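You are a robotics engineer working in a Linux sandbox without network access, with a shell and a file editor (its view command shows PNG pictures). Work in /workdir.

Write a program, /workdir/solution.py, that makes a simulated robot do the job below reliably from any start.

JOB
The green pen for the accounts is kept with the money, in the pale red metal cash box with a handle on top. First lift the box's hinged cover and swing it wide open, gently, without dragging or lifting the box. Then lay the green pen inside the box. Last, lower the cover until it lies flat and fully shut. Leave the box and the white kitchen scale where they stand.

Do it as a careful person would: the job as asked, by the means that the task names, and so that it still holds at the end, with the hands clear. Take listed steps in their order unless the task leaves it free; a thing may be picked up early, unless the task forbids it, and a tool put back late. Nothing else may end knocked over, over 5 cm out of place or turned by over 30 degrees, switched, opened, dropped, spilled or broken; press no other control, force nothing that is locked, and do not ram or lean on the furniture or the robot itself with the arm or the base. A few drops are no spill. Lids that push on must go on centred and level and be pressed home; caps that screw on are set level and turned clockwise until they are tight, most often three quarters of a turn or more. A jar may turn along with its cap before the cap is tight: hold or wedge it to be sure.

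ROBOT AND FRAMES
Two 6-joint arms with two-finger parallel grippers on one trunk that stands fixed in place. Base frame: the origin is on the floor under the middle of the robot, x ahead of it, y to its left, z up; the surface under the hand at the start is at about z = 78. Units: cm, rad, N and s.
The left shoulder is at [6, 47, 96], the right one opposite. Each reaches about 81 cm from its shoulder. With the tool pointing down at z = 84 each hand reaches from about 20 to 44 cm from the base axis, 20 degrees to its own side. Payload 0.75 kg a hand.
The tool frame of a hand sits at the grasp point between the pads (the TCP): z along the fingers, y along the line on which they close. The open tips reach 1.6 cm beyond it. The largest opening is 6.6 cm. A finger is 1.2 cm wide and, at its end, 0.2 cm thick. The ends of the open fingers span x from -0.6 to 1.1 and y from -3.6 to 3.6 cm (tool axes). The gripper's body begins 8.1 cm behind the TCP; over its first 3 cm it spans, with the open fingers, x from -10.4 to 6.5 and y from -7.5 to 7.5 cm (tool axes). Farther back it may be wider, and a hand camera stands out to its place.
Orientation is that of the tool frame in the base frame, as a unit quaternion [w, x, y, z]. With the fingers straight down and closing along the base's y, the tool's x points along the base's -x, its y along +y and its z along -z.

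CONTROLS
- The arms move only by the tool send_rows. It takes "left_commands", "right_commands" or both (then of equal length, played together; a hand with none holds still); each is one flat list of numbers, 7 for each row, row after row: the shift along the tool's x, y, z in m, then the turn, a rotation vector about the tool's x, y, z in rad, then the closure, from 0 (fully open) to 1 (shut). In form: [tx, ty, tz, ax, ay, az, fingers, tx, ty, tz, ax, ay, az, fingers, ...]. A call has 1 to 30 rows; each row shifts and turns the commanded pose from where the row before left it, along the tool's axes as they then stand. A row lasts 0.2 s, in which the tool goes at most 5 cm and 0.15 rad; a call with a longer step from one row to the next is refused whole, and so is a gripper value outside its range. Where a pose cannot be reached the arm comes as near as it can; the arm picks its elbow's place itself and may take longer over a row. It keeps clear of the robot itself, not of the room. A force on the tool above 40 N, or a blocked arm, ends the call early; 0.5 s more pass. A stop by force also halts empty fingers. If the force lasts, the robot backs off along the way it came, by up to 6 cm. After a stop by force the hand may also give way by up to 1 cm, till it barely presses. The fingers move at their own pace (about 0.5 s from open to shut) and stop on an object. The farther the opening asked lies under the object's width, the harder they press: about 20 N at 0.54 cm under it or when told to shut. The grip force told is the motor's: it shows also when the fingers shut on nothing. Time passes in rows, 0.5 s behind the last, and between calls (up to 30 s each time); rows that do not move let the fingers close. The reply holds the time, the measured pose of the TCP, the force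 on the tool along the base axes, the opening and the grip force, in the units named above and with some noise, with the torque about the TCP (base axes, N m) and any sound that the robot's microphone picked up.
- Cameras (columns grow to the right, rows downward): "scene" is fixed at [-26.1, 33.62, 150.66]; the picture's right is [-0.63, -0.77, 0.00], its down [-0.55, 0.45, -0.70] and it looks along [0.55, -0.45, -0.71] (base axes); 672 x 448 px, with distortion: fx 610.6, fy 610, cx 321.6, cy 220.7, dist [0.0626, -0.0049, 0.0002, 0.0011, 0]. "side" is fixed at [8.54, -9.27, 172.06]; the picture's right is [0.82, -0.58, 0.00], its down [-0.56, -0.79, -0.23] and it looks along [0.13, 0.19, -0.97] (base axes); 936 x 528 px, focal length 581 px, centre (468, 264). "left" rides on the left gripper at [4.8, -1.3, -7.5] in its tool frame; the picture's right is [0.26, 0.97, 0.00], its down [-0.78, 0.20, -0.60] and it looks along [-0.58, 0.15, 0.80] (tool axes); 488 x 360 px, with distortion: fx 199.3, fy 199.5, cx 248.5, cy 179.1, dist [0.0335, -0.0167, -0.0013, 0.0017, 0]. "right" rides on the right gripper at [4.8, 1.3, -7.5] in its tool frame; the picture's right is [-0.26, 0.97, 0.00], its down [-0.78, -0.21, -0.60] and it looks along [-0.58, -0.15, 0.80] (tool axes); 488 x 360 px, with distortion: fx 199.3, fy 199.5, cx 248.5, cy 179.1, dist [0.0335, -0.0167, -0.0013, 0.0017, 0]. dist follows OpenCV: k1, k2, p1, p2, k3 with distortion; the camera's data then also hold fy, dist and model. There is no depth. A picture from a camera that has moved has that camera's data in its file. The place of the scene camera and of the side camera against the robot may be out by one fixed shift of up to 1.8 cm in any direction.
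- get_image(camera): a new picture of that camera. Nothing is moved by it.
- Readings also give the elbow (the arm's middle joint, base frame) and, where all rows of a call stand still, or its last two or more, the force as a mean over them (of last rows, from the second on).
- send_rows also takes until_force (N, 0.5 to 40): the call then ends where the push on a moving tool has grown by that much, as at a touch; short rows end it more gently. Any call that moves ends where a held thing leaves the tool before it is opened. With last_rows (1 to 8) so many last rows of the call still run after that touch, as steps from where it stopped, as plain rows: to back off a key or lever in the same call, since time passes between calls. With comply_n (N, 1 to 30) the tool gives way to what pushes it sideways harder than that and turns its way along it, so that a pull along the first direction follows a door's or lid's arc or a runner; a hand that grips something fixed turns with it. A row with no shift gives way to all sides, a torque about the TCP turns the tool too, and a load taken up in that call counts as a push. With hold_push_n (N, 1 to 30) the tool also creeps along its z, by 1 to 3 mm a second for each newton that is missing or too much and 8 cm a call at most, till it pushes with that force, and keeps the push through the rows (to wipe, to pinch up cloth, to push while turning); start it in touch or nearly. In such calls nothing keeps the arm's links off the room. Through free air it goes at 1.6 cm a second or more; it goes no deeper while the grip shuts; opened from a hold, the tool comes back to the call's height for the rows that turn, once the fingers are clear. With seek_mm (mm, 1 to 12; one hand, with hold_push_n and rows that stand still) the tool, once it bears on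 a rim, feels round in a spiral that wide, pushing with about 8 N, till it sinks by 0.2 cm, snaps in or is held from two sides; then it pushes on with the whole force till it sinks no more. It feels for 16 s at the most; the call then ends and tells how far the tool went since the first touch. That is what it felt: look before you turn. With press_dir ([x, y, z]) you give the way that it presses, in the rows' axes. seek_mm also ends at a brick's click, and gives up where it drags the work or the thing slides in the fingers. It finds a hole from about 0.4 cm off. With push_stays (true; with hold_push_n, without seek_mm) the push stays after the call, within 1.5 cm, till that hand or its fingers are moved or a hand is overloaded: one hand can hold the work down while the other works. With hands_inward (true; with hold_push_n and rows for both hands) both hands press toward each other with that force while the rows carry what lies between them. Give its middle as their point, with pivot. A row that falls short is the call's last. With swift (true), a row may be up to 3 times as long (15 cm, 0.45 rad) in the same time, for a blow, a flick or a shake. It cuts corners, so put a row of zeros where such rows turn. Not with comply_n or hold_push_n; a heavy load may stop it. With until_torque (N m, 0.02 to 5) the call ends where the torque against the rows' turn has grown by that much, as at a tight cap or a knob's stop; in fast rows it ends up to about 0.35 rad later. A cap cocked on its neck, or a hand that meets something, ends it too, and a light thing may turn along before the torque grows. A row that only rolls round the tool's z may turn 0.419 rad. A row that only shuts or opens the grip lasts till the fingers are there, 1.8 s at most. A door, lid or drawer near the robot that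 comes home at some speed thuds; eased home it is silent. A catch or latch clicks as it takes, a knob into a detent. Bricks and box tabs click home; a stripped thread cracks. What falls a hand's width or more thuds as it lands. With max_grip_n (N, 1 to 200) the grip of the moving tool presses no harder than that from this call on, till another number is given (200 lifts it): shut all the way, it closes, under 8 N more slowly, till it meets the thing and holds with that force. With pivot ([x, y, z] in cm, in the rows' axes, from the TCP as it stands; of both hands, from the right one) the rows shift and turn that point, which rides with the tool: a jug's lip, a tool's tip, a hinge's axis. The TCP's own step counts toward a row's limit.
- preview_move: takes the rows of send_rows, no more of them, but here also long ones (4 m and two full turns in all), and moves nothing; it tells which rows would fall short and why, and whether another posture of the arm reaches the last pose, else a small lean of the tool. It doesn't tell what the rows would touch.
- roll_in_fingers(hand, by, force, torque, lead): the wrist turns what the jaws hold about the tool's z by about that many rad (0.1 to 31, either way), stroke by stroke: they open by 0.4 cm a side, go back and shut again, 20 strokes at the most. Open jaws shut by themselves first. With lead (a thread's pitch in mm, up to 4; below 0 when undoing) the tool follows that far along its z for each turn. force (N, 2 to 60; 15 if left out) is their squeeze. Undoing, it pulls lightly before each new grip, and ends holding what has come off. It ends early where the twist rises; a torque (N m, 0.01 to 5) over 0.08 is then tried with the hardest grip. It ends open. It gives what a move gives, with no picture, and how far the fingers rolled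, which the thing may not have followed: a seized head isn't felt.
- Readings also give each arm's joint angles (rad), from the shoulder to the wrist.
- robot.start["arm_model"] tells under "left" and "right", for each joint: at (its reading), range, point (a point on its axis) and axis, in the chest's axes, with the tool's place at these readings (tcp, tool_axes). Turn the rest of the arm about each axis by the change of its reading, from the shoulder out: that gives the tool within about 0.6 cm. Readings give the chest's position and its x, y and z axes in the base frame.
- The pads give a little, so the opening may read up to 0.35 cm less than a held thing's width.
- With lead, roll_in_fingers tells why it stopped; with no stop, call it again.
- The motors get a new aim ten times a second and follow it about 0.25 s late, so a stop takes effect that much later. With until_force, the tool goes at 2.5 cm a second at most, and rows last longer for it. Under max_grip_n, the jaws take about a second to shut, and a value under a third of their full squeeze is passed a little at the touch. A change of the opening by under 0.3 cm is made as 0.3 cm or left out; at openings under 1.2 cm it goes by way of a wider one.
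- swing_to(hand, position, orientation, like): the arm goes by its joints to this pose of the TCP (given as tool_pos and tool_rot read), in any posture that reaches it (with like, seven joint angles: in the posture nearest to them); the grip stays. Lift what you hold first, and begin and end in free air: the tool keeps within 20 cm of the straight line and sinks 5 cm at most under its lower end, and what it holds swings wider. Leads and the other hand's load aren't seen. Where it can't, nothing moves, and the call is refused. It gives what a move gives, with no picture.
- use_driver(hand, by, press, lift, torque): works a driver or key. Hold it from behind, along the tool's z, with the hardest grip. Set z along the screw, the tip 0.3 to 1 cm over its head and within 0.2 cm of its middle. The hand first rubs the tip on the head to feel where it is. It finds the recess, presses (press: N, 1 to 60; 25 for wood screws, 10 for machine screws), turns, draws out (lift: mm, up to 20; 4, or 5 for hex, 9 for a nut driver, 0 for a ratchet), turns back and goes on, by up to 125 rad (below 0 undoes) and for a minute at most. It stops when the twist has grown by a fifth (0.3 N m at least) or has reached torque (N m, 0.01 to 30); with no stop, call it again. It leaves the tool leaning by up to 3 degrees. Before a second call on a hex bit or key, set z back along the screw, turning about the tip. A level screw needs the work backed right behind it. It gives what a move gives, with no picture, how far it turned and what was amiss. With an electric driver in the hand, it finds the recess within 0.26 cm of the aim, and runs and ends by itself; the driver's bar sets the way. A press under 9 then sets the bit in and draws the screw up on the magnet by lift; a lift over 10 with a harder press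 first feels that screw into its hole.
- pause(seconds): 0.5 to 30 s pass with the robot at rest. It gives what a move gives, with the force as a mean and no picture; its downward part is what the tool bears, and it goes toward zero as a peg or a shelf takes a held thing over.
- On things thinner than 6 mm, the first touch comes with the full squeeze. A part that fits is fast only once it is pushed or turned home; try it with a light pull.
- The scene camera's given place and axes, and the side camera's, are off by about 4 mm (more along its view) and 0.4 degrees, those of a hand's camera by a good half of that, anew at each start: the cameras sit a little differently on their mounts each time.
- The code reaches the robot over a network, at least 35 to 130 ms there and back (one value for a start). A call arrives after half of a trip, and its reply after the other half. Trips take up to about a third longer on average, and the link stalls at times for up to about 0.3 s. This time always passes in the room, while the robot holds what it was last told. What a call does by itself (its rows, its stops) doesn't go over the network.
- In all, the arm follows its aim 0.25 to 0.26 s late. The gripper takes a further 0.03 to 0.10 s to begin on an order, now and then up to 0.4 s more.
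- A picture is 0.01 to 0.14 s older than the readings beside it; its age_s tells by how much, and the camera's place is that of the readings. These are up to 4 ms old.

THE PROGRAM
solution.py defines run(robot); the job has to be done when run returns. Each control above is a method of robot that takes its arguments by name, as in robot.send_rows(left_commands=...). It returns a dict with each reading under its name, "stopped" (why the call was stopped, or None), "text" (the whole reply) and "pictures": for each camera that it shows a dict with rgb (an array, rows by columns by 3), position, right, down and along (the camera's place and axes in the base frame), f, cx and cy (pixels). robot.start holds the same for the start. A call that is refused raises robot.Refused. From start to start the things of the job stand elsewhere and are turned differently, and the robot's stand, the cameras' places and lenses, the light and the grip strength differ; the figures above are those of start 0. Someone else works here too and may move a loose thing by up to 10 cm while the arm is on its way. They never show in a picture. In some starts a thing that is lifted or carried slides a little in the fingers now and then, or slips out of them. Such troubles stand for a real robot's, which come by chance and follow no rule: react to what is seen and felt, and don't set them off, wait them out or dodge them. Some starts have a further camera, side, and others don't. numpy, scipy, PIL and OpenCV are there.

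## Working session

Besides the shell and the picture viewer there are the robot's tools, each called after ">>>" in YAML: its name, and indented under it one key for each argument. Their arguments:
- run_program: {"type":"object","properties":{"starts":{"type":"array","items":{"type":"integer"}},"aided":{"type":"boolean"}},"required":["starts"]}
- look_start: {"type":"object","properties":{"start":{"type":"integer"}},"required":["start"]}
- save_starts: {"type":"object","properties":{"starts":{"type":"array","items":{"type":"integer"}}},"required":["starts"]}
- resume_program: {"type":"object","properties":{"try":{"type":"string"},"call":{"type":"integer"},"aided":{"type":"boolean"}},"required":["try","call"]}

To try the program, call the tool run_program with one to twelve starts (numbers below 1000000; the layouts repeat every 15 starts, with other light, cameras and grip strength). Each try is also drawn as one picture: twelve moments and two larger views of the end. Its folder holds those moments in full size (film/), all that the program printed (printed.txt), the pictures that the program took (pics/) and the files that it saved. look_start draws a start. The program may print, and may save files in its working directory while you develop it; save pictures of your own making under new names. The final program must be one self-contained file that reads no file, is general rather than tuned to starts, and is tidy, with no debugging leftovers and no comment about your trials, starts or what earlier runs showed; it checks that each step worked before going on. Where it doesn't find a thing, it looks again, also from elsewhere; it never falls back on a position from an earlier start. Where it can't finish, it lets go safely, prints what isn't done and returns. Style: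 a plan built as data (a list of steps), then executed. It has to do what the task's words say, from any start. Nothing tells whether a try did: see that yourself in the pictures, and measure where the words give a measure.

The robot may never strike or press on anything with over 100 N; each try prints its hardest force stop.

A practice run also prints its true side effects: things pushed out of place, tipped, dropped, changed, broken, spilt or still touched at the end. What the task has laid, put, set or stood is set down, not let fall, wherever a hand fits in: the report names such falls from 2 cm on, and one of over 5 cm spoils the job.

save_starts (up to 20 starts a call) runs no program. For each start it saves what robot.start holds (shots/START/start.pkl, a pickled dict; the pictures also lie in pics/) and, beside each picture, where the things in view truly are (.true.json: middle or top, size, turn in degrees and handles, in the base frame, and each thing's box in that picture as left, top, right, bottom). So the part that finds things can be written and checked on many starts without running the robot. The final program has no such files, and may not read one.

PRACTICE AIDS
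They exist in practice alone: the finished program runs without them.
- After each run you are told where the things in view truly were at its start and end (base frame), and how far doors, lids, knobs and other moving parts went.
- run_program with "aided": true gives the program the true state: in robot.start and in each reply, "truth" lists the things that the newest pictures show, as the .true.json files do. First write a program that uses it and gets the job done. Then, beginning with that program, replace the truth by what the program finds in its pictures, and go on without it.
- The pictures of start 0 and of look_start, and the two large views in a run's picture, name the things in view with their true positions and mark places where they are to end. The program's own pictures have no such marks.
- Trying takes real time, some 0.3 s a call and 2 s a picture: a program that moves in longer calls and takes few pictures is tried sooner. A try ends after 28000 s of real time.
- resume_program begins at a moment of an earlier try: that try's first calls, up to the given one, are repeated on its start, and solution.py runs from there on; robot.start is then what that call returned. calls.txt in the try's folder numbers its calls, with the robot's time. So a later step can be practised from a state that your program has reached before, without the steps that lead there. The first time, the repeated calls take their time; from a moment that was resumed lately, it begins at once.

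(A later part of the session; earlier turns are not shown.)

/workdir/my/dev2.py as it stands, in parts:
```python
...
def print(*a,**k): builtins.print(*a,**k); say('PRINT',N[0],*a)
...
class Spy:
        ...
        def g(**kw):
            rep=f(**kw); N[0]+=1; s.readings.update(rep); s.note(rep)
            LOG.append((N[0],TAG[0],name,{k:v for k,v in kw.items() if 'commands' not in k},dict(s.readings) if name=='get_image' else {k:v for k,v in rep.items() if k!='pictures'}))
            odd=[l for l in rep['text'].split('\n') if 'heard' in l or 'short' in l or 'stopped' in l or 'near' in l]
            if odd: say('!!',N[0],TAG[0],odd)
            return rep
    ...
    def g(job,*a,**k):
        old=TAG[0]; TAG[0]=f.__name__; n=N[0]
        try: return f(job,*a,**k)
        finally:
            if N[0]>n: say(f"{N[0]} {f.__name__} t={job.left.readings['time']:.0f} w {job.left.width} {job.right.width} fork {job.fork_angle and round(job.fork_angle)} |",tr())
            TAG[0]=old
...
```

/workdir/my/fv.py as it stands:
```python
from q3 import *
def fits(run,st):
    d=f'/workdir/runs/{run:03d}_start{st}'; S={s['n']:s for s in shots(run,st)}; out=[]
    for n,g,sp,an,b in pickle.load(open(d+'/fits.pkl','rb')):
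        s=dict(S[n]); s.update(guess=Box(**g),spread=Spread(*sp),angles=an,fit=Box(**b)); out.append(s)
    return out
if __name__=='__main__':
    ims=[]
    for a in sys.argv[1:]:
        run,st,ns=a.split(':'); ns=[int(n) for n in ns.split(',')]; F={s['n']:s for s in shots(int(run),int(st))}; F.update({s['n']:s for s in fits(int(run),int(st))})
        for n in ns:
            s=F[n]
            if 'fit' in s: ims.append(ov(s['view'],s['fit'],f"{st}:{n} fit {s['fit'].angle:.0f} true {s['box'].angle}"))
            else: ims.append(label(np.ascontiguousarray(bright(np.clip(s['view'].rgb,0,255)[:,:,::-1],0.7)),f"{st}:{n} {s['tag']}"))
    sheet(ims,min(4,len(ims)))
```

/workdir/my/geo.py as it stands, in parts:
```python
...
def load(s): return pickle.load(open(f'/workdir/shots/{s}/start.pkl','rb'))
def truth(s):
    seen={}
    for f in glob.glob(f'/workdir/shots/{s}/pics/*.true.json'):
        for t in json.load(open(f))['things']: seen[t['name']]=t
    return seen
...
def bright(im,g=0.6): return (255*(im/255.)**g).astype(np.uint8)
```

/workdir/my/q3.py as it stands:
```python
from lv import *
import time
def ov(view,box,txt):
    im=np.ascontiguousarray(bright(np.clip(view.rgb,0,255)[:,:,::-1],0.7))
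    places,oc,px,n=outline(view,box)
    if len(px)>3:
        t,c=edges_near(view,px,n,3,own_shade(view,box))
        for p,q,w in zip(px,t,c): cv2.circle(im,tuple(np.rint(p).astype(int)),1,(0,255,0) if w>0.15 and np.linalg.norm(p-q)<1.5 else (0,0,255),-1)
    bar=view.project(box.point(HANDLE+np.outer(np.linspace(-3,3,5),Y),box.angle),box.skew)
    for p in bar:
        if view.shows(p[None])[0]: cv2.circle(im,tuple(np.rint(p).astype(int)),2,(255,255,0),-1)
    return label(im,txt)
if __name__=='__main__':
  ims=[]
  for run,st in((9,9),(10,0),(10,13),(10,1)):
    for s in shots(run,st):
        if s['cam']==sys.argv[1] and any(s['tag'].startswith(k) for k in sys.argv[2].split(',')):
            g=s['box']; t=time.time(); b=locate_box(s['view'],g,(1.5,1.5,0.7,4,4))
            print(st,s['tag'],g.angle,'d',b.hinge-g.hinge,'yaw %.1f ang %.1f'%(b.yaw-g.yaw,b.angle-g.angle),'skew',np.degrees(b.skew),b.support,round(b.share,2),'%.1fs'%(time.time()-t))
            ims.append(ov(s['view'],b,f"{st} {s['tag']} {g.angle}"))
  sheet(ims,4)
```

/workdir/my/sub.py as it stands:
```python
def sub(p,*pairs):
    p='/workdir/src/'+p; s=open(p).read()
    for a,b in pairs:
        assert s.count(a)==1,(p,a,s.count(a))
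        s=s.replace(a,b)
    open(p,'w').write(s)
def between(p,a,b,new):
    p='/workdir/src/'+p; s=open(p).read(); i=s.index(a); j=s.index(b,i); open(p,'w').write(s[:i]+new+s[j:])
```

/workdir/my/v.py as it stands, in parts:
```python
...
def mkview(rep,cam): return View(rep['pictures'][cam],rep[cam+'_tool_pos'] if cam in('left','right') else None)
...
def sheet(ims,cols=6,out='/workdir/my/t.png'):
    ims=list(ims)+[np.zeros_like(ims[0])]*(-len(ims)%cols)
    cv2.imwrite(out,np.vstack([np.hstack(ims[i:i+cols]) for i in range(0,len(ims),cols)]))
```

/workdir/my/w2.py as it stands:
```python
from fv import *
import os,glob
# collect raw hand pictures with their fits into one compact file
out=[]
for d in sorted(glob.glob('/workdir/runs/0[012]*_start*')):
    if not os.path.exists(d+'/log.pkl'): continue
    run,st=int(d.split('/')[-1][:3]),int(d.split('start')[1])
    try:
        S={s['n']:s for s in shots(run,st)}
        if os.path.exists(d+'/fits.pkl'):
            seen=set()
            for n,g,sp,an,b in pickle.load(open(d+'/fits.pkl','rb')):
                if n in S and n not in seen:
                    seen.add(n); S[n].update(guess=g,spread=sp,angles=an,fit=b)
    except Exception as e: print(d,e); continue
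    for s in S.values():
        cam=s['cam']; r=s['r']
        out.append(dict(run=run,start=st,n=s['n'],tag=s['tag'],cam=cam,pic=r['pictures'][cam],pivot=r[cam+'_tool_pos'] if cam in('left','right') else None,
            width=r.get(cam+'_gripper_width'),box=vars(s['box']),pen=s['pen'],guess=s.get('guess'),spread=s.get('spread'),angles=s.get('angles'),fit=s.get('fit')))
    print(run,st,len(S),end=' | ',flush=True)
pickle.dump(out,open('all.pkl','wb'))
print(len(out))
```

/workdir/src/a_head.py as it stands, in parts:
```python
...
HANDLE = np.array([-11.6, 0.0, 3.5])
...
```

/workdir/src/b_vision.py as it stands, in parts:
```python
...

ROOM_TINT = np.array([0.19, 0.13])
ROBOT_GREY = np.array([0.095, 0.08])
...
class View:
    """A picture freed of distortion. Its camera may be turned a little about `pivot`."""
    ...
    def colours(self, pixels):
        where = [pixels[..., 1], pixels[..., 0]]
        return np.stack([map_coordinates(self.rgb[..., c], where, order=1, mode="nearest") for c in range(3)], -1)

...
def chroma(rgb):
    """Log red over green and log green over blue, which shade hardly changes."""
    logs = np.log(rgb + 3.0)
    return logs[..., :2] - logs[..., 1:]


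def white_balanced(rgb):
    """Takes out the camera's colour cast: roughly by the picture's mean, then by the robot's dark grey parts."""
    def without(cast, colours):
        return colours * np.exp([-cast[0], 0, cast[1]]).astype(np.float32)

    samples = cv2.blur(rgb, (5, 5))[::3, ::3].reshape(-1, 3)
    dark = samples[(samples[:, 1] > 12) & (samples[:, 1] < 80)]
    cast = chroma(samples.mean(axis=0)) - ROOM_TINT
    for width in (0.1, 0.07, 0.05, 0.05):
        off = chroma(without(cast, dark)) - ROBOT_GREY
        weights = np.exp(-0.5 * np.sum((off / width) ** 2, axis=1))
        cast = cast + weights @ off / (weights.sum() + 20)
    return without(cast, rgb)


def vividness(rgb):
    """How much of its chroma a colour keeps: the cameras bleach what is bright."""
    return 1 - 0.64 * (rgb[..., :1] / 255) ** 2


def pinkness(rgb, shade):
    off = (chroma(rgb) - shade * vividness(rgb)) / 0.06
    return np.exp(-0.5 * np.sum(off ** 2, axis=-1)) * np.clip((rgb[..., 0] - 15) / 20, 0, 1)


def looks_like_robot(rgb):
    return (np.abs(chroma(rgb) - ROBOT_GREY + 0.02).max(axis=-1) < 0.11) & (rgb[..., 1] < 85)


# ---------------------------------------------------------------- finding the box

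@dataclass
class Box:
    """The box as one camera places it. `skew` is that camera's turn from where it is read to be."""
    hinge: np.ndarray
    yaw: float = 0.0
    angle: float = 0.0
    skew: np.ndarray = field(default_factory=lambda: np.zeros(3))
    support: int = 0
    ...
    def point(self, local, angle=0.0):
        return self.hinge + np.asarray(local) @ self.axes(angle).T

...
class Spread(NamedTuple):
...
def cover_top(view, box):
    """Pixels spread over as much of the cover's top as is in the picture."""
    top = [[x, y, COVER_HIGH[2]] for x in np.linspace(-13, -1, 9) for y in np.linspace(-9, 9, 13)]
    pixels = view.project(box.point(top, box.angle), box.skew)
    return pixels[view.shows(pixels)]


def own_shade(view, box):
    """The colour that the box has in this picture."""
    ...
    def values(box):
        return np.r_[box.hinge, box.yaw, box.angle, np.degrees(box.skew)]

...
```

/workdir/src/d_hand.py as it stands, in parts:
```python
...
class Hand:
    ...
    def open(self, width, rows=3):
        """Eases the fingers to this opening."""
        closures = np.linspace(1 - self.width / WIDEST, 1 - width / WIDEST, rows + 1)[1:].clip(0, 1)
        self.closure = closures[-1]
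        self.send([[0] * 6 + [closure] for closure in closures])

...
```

View /workdir/runs/022_start81/film.png

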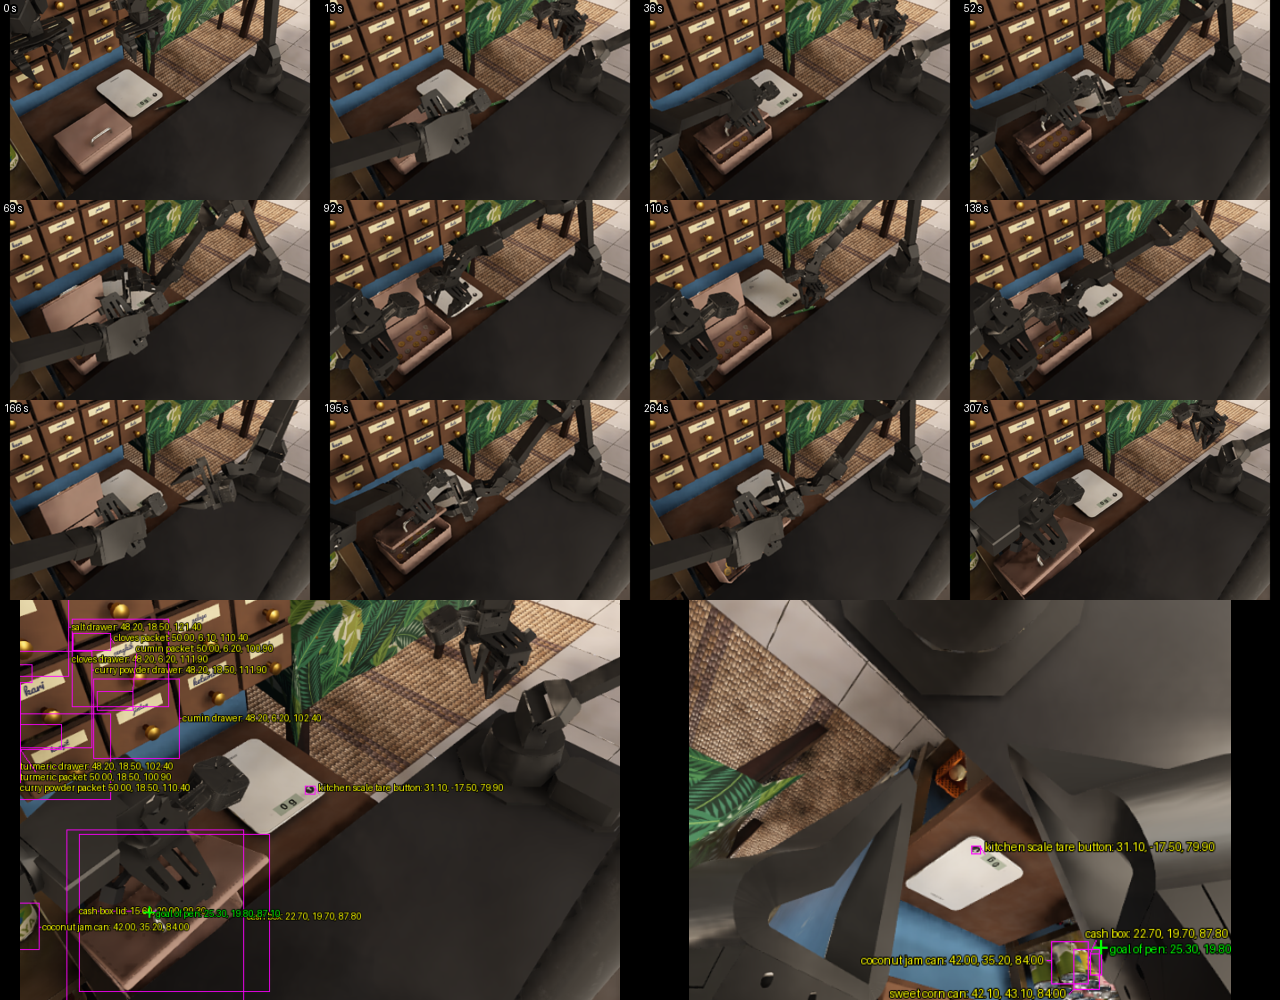

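```bash
cd /workdir/my && python3 fv.py 22:81:6,8,11,45,127,145,148,156
```

```text
(no output)
```

View /workdir/my/t.png

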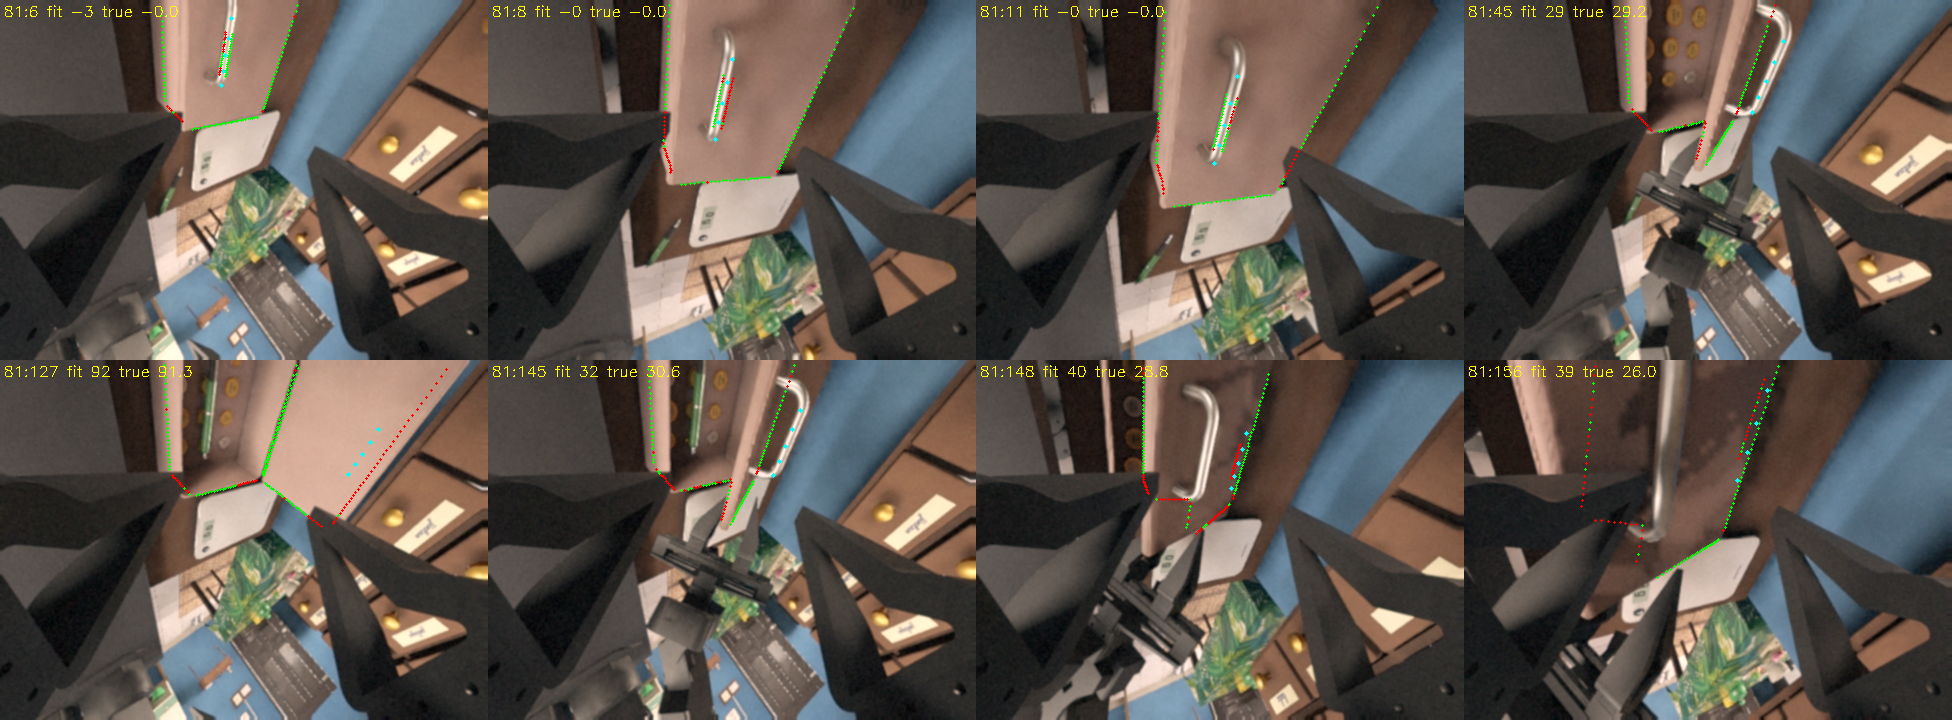

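```bash
cd /workdir/my && cat > w18.py <<'E'
from fv import *
F={s['n']:s for s in fits(22,81)}
ims=[]
for n in(6,45,148):
    v=F[n]['view']; b=F[n]['fit']; sh=own_shade(v,b); print(n,sh)
    for x in range(135 if n<100 else 100,200,3):
        c=v.rgb[58:63,x].mean(0); print('  ',x,c.round(),chroma(c),(chroma(c)/vividness(c)),'pink %.2f'%pinkness(c,sh),bool(looks_like_robot(c)))
    im=np.clip(v.rgb,0,255)[:,:,::-1]; im=bright(im,0.7); rob=looks_like_robot(v.rgb)
    ims+= [im, np.dstack([rob*255,pinkness(v.rgb,sh)*255,pinkness(v.rgb,sh)*255]).astype(np.uint8)]
    if n==45: break
sheet([np.ascontiguousarray(i) for i in ims],2)
E
python3 w18.py
```

```text
6 [0.44 0.23]
   135 [22. 13. 10.] [0.43 0.23] [0.44 0.23] pink 0.36 False
   138 [24. 15. 10.] [0.41 0.31] [0.42 0.31] pink 0.18 False
   141 [24. 14. 10.] [0.42 0.26] [0.43 0.26] pink 0.38 False
   144 [21. 13.  9.] [0.44 0.23] [0.44 0.23] pink 0.31 False
   147 [19. 12.  9.] [0.42 0.16] [0.42 0.16] pink 0.10 False
   150 [16. 10.  8.] [0.38 0.21] [0.38 0.21] pink 0.04 False
   153 [35. 26. 23.] [0.26 0.12] [0.27 0.12] pink 0.00 False
   156 [85. 62. 54.] [0.3  0.14] [0.32 0.15] pink 0.09 False
   159 [100.  72.  61.] [0.31 0.16] [0.34 0.17] pink 0.25 False
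   162 [124.  89.  76.] [0.32 0.15] [0.38 0.18] pink 0.54 False
   165 [158. 114.  97.] [0.32 0.16] [0.42 0.21] pink 0.94 False
   168 [190. 141. 118.] [0.29 0.17] [0.46 0.27] pink 0.91 False
   171 [206. 153. 129.] [0.29 0.16] [0.51 0.28] pink 0.72 False
   174 [214. 160. 135.] [0.29 0.16] [0.52 0.29] pink 0.62 False
   177 [215. 160. 136.] [0.29 0.16] [0.53 0.29] pink 0.61 False
   180 [205. 152. 129.] [0.3  0.16] [0.51 0.28] pink 0.73 False
   183 [217. 161. 136.] [0.29 0.16] [0.55 0.3 ] pink 0.52 False
   186 [195. 144. 120.] [0.3  0.18] [0.48 0.29] pink 0.79 False
   189 [159. 112.  92.] [0.34 0.2 ] [0.45 0.26] pink 0.93 False
   192 [154. 108.  89.] [0.34 0.18] [0.45 0.24] pink 0.98 False
   195 [157. 111.  92.] [0.34 0.18] [0.45 0.24] pink 0.98 False
   198 [156. 111.  91.] [0.33 0.19] [0.44 0.25] pink 0.99 False
45 [0.39 0.23]
   135 [18. 12.  8.] [0.38 0.31] [0.38 0.31] pink 0.07 False
   138 [19. 11.  8.] [0.47 0.24] [0.47 0.24] pink 0.08 False
   141 [18. 12.  9.] [0.36 0.2 ] [0.37 0.2 ] pink 0.12 False
   144 [19. 11.  8.] [0.4  0.23] [0.4  0.23] pink 0.18 False
   147 [17. 11.  8.] [0.39 0.2 ] [0.39 0.2 ] pink 0.10 False
   150 [12.  8.  6.] [0.31 0.15] [0.31 0.15] pink 0.00 False
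   153 [54. 40. 35.] [0.29 0.11] [0.3  0.11] pink 0.06 False
   156 [76. 56. 50.] [0.29 0.12] [0.31 0.12] pink 0.10 False
   159 [89. 65. 56.] [0.3  0.15] [0.32 0.16] pink 0.35 False
   162 [114.  83.  70.] [0.31 0.16] [0.35 0.18] pink 0.69 False
   165 [145. 107.  90.] [0.3  0.17] [0.38 0.21] pink 0.95 False
   168 [178. 133. 112.] [0.28 0.17] [0.41 0.24] pink 0.95 False
   171 [194. 145. 123.] [0.29 0.16] [0.45 0.26] pink 0.77 False
   174 [202. 150. 129.] [0.29 0.15] [0.49 0.26] pink 0.61 False
   177 [205. 154. 131.] [0.28 0.16] [0.48 0.27] pink 0.63 False
   180 [182. 131. 109.] [0.32 0.18] [0.47 0.27] pink 0.59 False
   183 [46. 26. 16.] [0.51 0.45] [0.53 0.45] pink 0.00 False
   186 [24. 13.  8.] [0.52 0.39] [0.52 0.39] pink 0.00 False
   189 [23. 14. 11.] [0.43 0.19] [0.44 0.19] pink 0.25 False
   192 [27. 16. 13.] [0.45 0.16] [0.46 0.16] pink 0.18 False
   195 [26. 15. 12.] [0.5  0.18] [0.5  0.18] pink 0.08 False
   198 [32. 19. 15.] [0.48 0.19] [0.49 0.19] pink 0.22 False
```

View /workdir/my/t.png

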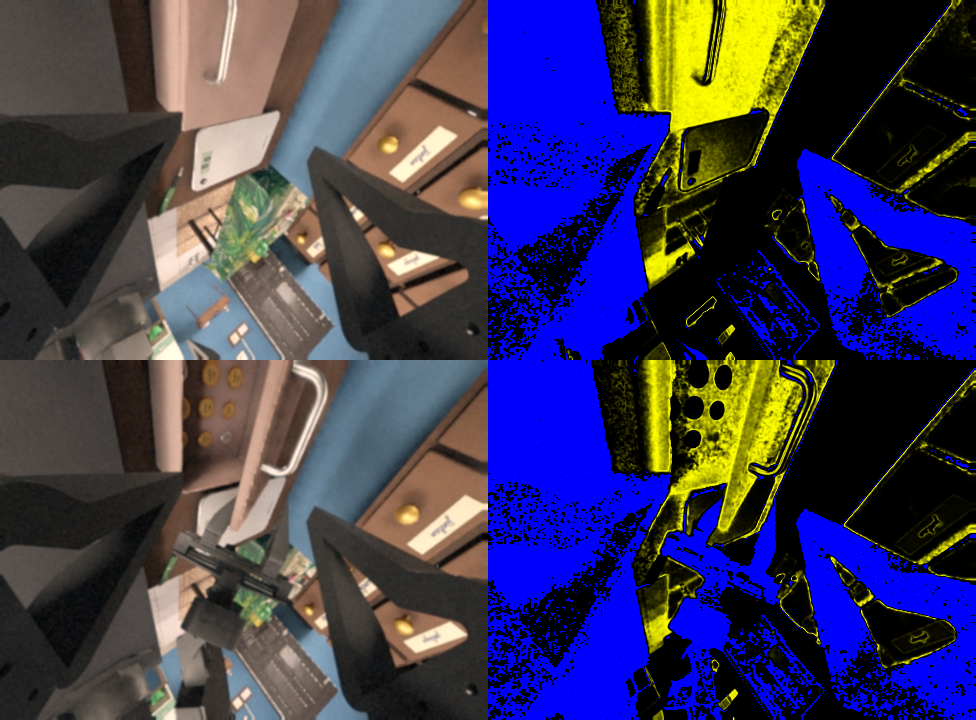

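```bash
cd /workdir/my && sed -i "s/for d in sorted(glob.glob('\/workdir\/runs\/0\[012\]\*_start\*')):/for d in sorted(glob.glob('\/workdir\/runs\/0[12]*_start*')):/" w2.py && python3 - <<'E'
import re
s=open('w2.py').read()
s=s.replace("    run,st=int(d.split('/')[-1][:3]),int(d.split('start')[1])\n","    run,st=int(d.split('/')[-1][:3]),int(d.split('start')[1])\n    if run<18: continue\n")
s=s.replace("    for s in S.values():\n","    for s in S.values():\n        if (run,st)==(21,81) or (run,st)==(22,81) and s['n']>148: continue\n")
open('w2.py','w').write(s)
E
python3 w2.py | tail -1 | tail -c 100; cat > w19.py <<'E'
from v import *
import pickle,collections
import v as V
A=pickle.load(open('all.pkl','rb'))
V.white_balanced=lambda x:x
D=[]
def add(key,rv,b):
    px=cover_top(rv,b)
    if len(px)<30: return
    c=rv.colours(px); n0=len(c); c=c[c[:,0]>70]
    if len(c)>25 and len(c)>0.6*n0: D.append((key,cv2.blur(rv.rgb,(5,5))[::3,::3].reshape(-1,3).copy(),c))
for a in A:
    if a['fit'] and a['fit']['share']>0.75 and a['cam'] in('left','right') and (a['box']['angle']<10 or a['box']['angle']>80 and a['tag'] in('look_into_box','lay_pen','watch_box')):
        add((a['cam'],int(a['box']['angle']>10),a['start']),View(a['pic'],a['pivot']),Box(**a['fit']))
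for s in range(60):
    r=load(s); P=np.array(truth(s)['cash box lid']['pivot'])
    for cam in('scene','side'):
        if cam in r['pictures']: add((cam,0,s),mkview(r,cam),Box(P))
pickle.dump(D,open('D2.pkl','wb'))
def lin(c,k,p): return c/(1-k*(c/255)**p)**(1/p)
def gains(c): return np.exp([-c[0],0,c[1]]).astype(np.float32)
def cast_of(s):
    cast=chroma(s.mean(0))-ROOM_TINT; dark=s[(s[:,1]>12)&(s[:,1]<80)]
    for width in (0.1,0.07,0.05,0.05):
        off=chroma(dark*gains(cast))-ROBOT_GREY
        w=np.exp(-0.5*np.sum((off/width)**2,axis=1)); cast=cast+w@off/(w.sum()+20)
    return cast
for k,p in((0,2),(0.5,2),(0.64,2),(0.8,2),(0.9,2),(0.8,3),(0.9,3),(0.6,1),(0.8,1.5)):
    G=collections.defaultdict(list); al=[]
    for key,s,c in D:
        cast=cast_of(lin(s,k,p)); sh=np.median(chroma(lin(c,k,p)*gains(cast)),0); G[key[:2]].append(sh); al.append([*sh,np.median(c[:,0]),*cast])
    al=np.array(al)
    print(k,p,'all',al[:,:2].mean(0).round(3),al[:,:2].std(0).round(3),'corr R',np.corrcoef(al[:,0],al[:,2])[0,1].round(2),'corr cast',np.corrcoef(al[:,0],al[:,3])[0,1].round(2),' '.join(f"{a[0]}{a[1]} {np.mean(v,0)}±{np.std(v,0)[0]:.3f}" for a,v in G.items()),flush=True)
E
python3 w19.py
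```

```text
81 24 | 22 72 30 | 22 77 30 | 22 78 29 | 22 79 31 | 22 81 39 | 22 82 29 | 22 84 30 | 22 85 30 | 923
0 2 all [0.26 0.15] [0.04 0.03] corr R -0.75 corr cast -0.46 left0 [0.27 0.16]±0.025 left1 [0.2  0.12]±0.029 right1 [0.17 0.11]±0.029 scene0 [0.29 0.17]±0.018 side0 [0.29 0.17]±0.020
0.5 2 all [0.3  0.17] [0.03 0.03] corr R -0.56 corr cast -0.46 left0 [0.3  0.17]±0.023 left1 [0.25 0.14]±0.027 right1 [0.24 0.13]±0.020 scene0 [0.32 0.18]±0.015 side0 [0.32 0.18]±0.017
0.64 2 all [0.31 0.17] [0.03 0.03] corr R -0.4 corr cast -0.46 left0 [0.31 0.17]±0.023 left1 [0.27 0.15]±0.030 right1 [0.27 0.14]±0.018 scene0 [0.33 0.19]±0.015 side0 [0.33 0.18]±0.016
0.8 2 all [0.32 0.17] [0.03 0.03] corr R -0.06 corr cast -0.39 left0 [0.32 0.17]±0.024 left1 [0.3  0.15]±0.037 right1 [0.31 0.15]±0.022 scene0 [0.34 0.19]±0.016 side0 [0.34 0.18]±0.016
0.9 2 all [0.33 0.18] [0.03 0.03] corr R 0.17 corr cast -0.31 left0 [0.33 0.17]±0.025 left1 [0.32 0.16]±0.044 right1 [0.33 0.15]±0.039 scene0 [0.35 0.19]±0.017 side0 [0.34 0.19]±0.016
0.8 3 all [0.29 0.16] [0.03 0.03] corr R -0.36 corr cast -0.54 left0 [0.29 0.16]±0.024 left1 [0.26 0.14]±0.031 right1 [0.27 0.13]±0.015 scene0 [0.31 0.18]±0.015 side0 [0.31 0.17]±0.017
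0.9 3 all [0.3  0.16] [0.03 0.03] corr R -0.22 corr cast -0.52 left0 [0.29 0.16]±0.024 left1 [0.27 0.14]±0.033 right1 [0.28 0.14]±0.021 scene0 [0.32 0.18]±0.015 side0 [0.31 0.17]±0.016
0.6 1 all [0.36 0.19] [0.04 0.03] corr R -0.43 corr cast -0.3 left0 [0.36 0.19]±0.024 left1 [0.32 0.17]±0.033 right1 [0.28 0.15]±0.028 scene0 [0.38 0.21]±0.017 side0 [0.38 0.2 ]±0.017
0.8 1.5 all [0.36 0.19] [0.03 0.03] corr R 0.1 corr cast -0.23 left0 [0.35 0.18]±0.025 left1 [0.34 0.17]±0.044 right1 [0.34 0.16]±0.030 scene0 [0.37 0.2 ]±0.018 side0 [0.37 0.2 ]±0.017
```

```bash
cd /workdir/my && cat > w20.py <<'E'
from v import *
import pickle,collections
D=pickle.load(open('D2.pkl','rb'))
def lin(c,k,p=2): return c/(1-k*(c/255)**p)**(1/p)
def gains(c): return np.exp([-c[0],0,c[1]]).astype(np.float32)
def cast_of(s,lo):
    cast=chroma(s.mean(0))-ROOM_TINT; dark=s[(s[:,1]>lo)&(s[:,1]<80)]
    for width in (0.1,0.07,0.05,0.05):
        off=chroma(dark*gains(cast))-ROBOT_GREY
        w=np.exp(-0.5*np.sum((off/width)**2,axis=1)); cast=cast+w@off/(w.sum()+20)
    return cast
for k in(0.75,0.8):
 for lo in(12,25):
  C=[cast_of(lin(s,k),lo) for key,s,c in D]
  for f in(1,0.9,0.8):
    al=np.array([np.median(chroma(lin(c,k)*gains(f*cast)),0) for (key,s,c),cast in zip(D,C)])
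    print(k,lo,f,al.mean(0).round(3),al.std(0).round(3),al.min(0),al.max(0),'81:',[a.round(2).tolist() for a,d in zip(al,D) if d[0][2]==81 and d[0][0]=='left'])
print([c.round(2).tolist() for c,d in zip(C,D) if d[0][2]==81 and d[0][0]=='left'])
E
python3 w20.py
```

```text
0.75 12 1 [0.32 0.17] [0.03 0.03] [0.24 0.11] [0.38 0.25] 81: [[0.36000001430511475, 0.1899999976158142], [0.3700000047683716, 0.18000000715255737]]
0.75 12 0.9 [0.32 0.17] [0.02 0.02] [0.24 0.11] [0.38 0.24] 81: [[0.33000001311302185, 0.17000000178813934], [0.3400000035762787, 0.17000000178813934]]
0.75 12 0.8 [0.32 0.17] [0.02 0.02] [0.23 0.12] [0.38 0.23] 81: [[0.3100000023841858, 0.1599999964237213], [0.3100000023841858, 0.1599999964237213]]
0.75 25 1 [0.32 0.17] [0.03 0.03] [0.23 0.11] [0.39 0.25] 81: [[0.3400000035762787, 0.18000000715255737], [0.3499999940395355, 0.18000000715255737]]
0.75 25 0.9 [0.32 0.17] [0.03 0.02] [0.22 0.12] [0.38 0.24] 81: [[0.3100000023841858, 0.17000000178813934], [0.33000001311302185, 0.1599999964237213]]
0.75 25 0.8 [0.32 0.17] [0.03 0.02] [0.21 0.12] [0.38 0.23] 81: [[0.28999999165534973, 0.15000000596046448], [0.30000001192092896, 0.15000000596046448]]
0.8 12 1 [0.32 0.17] [0.03 0.03] [0.24 0.11] [0.39 0.25] 81: [[0.36000001430511475, 0.1899999976158142], [0.3700000047683716, 0.18000000715255737]]
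0.8 12 0.9 [0.32 0.17] [0.02 0.02] [0.25 0.11] [0.38 0.24] 81: [[0.3400000035762787, 0.18000000715255737], [0.3400000035762787, 0.17000000178813934]]
0.8 12 0.8 [0.32 0.17] [0.02 0.02] [0.24 0.12] [0.38 0.23] 81: [[0.3100000023841858, 0.1599999964237213], [0.3100000023841858, 0.1599999964237213]]
0.8 25 1 [0.32 0.17] [0.03 0.03] [0.23 0.11] [0.39 0.25] 81: [[0.3400000035762787, 0.18000000715255737], [0.3499999940395355, 0.18000000715255737]]
0.8 25 0.9 [0.32 0.17] [0.03 0.02] [0.22 0.12] [0.39 0.24] 81: [[0.3100000023841858, 0.17000000178813934], [0.33000001311302185, 0.1599999964237213]]
0.8 25 0.8 [0.32 0.17] [0.03 0.02] [0.21 0.12] [0.4  0.23] 81: [[0.28999999165534973, 0.1599999964237213], [0.30000001192092896, 0.15000000596046448]]
[[-0.26, -0.13], [-0.26, -0.13]]
```

```bash
cd /workdir/my && python3 - <<'E'
from sub import *
between('b_vision.py','def white_balanced','def pinkness','''def vividness(rgb):
    """How much of its chroma a colour keeps: the cameras bleach what is bright."""
    return 1 - BLEACHING * (rgb[..., :1] / 255) ** 2


def without_cast(rgb, cast):
    gains = np.exp([-cast[0], 0, cast[1]]).astype(np.float32)
    return rgb * gains / np.sqrt(1 + BLEACHING * (rgb / 255) ** 2 * (gains ** 2 - 1))


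def white_balanced(rgb):
    """Finds the camera's colour cast roughly by the picture's mean, then by the robot's dark grey parts."""
    samples = cv2.blur(rgb, (5, 5))[::3, ::3].reshape(-1, 3)
    dark = samples[(samples[:, 1] > 12) & (samples[:, 1] < 80)]
    cast = chroma(samples.mean(axis=0)) - ROOM_TINT
    for width in (0.1, 0.07, 0.05, 0.05):
        off = chroma(without_cast(dark, cast)) - ROBOT_GREY
        weights = np.exp(-0.5 * np.sum((off / width) ** 2, axis=1))
        cast = cast + weights @ off / (weights.sum() + 20)
    return without_cast(rgb, 0.9 * cast)


''')
sub('b_vision.py',("ROOM_TINT = np","BLEACHING = 0.64\nROOM_TINT = np"))
E
python3 - <<'E'
from v import *
import pickle,collections
A=[a for a in pickle.load(open('all.pkl','rb')) if a['fit'] and a['run']>=21]
G=collections.defaultdict(list)
def val(b): return np.r_[b['hinge'],b['yaw'],b['angle'],np.degrees(b['skew'])]
prev=None
for a in A:
    if a['start']==81 or a['fit']['share']<0.6: continue
    d=val(a['fit'])-val(a['guess']); sp=np.repeat(a['spread'],[2,1,1,1,3]); b=Box(**a['fit']); g=Box(**a['guess'])
    first=not(prev and prev['tag']==a['tag'] and prev['start']==a['start'] and a['n']-prev['n']<7); prev=a
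    G[a['tag'],a['cam'],int(a['box']['angle']>10)+int(a['box']['angle']>60),first,a['spread'][0]].append([np.sum((d/sp)**2),np.linalg.norm(np.degrees(b.skew)),b.hinge[2]-84.1,np.linalg.norm(b.point(HANDLE,b.angle)-g.point(HANDLE,g.angle)),*d])
for k,v in sorted(G.items()):
    v=np.array(v); print(k,len(v),'strain',np.percentile(v[:,0],[50,90,100]).round(),'skew max %.1f z %.1f..%.1f handle shift %.1f/%.1f'%(v[:,1].max(),v[:,2].min(),v[:,2].max(),np.median(v[:,3]),v[:,3].max()),'rms',np.sqrt((v[:,4:]**2).mean(0)).round(1))
E
```

```text
('check_open', 'right', 2, True, 2.5) 14 strain [0. 0. 1.] skew max 9.4 z -0.7..1.0 handle shift 0.4/1.0 rms [0.3 0.3 0.2 0.  0.9 0.5 1.2 0.8]
('check_shut', 'left', 0, True, 0.6) 7 strain [0. 1. 1.] skew max 4.6 z -0.7..0.6 handle shift 0.3/0.5 rms [0.3 0.1 0.1 0.1 0.5 0.2 0.3 0.3]
('check_shut', 'left', 0, True, 2.5) 7 strain [0. 0. 1.] skew max 7.8 z -0.8..0.6 handle shift 0.6/0.9 rms [0.4 0.4 0.3 0.  0.8 0.4 0.9 0.8]
('fork_cover', 'right', 1, False, 0.6) 14 strain [ 1.  5. 48.] skew max 9.2 z -0.5..1.2 handle shift 0.3/2.2 rms [0.7 0.4 0.4 0.5 1.1 0.6 1.3 1.6]
('fork_cover', 'right', 1, True, 2.5) 14 strain [ 3. 10. 11.] skew max 9.5 z -1.2..1.3 handle shift 2.2/6.4 rms [2.6 1.1 1.2 0.  2.7 2.2 1.9 4.2]
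('fork_cover', 'right', 2, False, 0.6) 14 strain [0. 1. 2.] skew max 9.5 z -0.6..1.0 handle shift 0.2/0.5 rms [0.2 0.1 0.2 0.1 0.5 0.7 0.7 0.2]
('fork_cover', 'right', 2, True, 2.5) 14 strain [0. 0. 0.] skew max 9.2 z -0.5..1.1 handle shift 0.1/1.2 rms [0.1 0.3 0.1 0.  0.4 0.4 0.3 0.4]
('hand_cover_over', 'left', 1, True, 0.6) 7 strain [1. 2. 2.] skew max 4.0 z -0.8..0.3 handle shift 0.6/0.8 rms [0.3 0.3 0.2 0.1 1.6 0.5 0.4 0.3]
('hand_cover_over', 'left', 1, True, 2.5) 7 strain [0. 4. 8.] skew max 12.2 z -1.5..0.8 handle shift 0.7/4.0 rms [0.6 1.4 0.7 0.  1.  4.3 1.5 0.7]
('lay_pen', 'right', 2, True, 2.5) 14 strain [0. 0. 0.] skew max 9.8 z -0.3..0.9 handle shift 0.1/0.2 rms [0.1 0.  0.  0.  0.5 0.1 0.2 0.1]
('look_into_box', 'right', 2, False, 2.5) 14 strain [0. 0. 0.] skew max 9.7 z -0.3..0.9 handle shift 0.1/0.4 rms [0.2 0.  0.2 0.  0.4 0.3 0.4 0.1]
('look_into_box', 'right', 2, True, 2.5) 16 strain [1. 4. 4.] skew max 9.7 z -0.6..0.9 handle shift 1.1/1.8 rms [0.7 0.5 0.8 0.  0.6 3.1 2.1 3. ]
('swing_cover_down', 'left', 1, False, 0.5) 16 strain [1. 2. 6.] skew max 6.8 z -0.9..0.8 handle shift 0.3/0.8 rms [0.2 0.1 0.1 0.3 1.1 0.2 0.1 0. ]
('swing_cover_down', 'left', 1, True, 0.5) 14 strain [1. 3. 6.] skew max 6.8 z -1.2..0.7 handle shift 1.0/1.6 rms [0.2 0.4 0.1 0.3 4.1 0.2 0.1 0.1]
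('swing_cover_up', 'right', 2, False, 0.5) 37 strain [ 7. 12. 15.] skew max 9.5 z -0.8..1.2 handle shift 1.2/1.9 rms [0.2 1.1 0.2 0.3 1.6 0.6 0.9 0.6]
('swing_cover_up', 'right', 2, True, 0.5) 14 strain [ 8. 10. 19.] skew max 9.5 z -0.6..1.1 handle shift 2.1/2.8 rms [0.2 1.1 0.2 0.2 8.9 0.8 1.1 0.5]
('take_handle', 'left', 0, False, 0.6) 14 strain [0. 0. 0.] skew max 5.6 z -0.7..0.3 handle shift 0.1/0.1 rms [0.  0.1 0.  0.  0.  0.1 0.2 0.1]
('take_handle', 'left', 0, True, 0.6) 14 strain [ 2.  8. 11.] skew max 5.7 z -0.7..0.3 handle shift 0.5/1.3 rms [0.3 0.2 0.6 0.1 0.  0.7 1.3 0.4]
('take_handle', 'left', 1, False, 0.6) 14 strain [0. 5. 9.] skew max 6.7 z -0.6..0.3 handle shift 0.2/1.3 rms [0.2 0.4 0.4 0.1 0.8 0.7 0.6 0.2]
('take_handle', 'left', 1, True, 0.6) 14 strain [ 4.  7. 14.] skew max 7.0 z -2.0..0.3 handle shift 1.0/1.9 rms [0.3 0.5 0.5 0.2 3.2 1.  0.7 0.9]
('watch_box', 'left', 0, True, 0.6) 7 strain [13. 20. 23.] skew max 3.9 z -1.1..0.2 handle shift 1.8/2.6 rms [1.4 0.8 0.6 0.2 0.8 1.1 1.7 1.3]
('watch_box', 'left', 0, True, 2.5) 7 strain [2. 3. 4.] skew max 6.2 z -1.8..0.9 handle shift 2.1/3.2 rms [1.7 1.3 1.  0.  1.5 1.  2.  3.3]
('watch_box', 'left', 2, True, 0.6) 7 strain [4. 8. 9.] skew max 4.7 z -1.2..0.6 handle shift 1.3/2.1 rms [0.7 0.5 0.3 0.2 3.5 0.6 0.9 0.2]
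('watch_box', 'left', 2, True, 2.5) 9 strain [0. 2. 8.] skew max 6.9 z -0.9..0.7 handle shift 0.7/2.1 rms [0.3 0.3 0.3 0.  3.1 0.9 1.  0.2]
```

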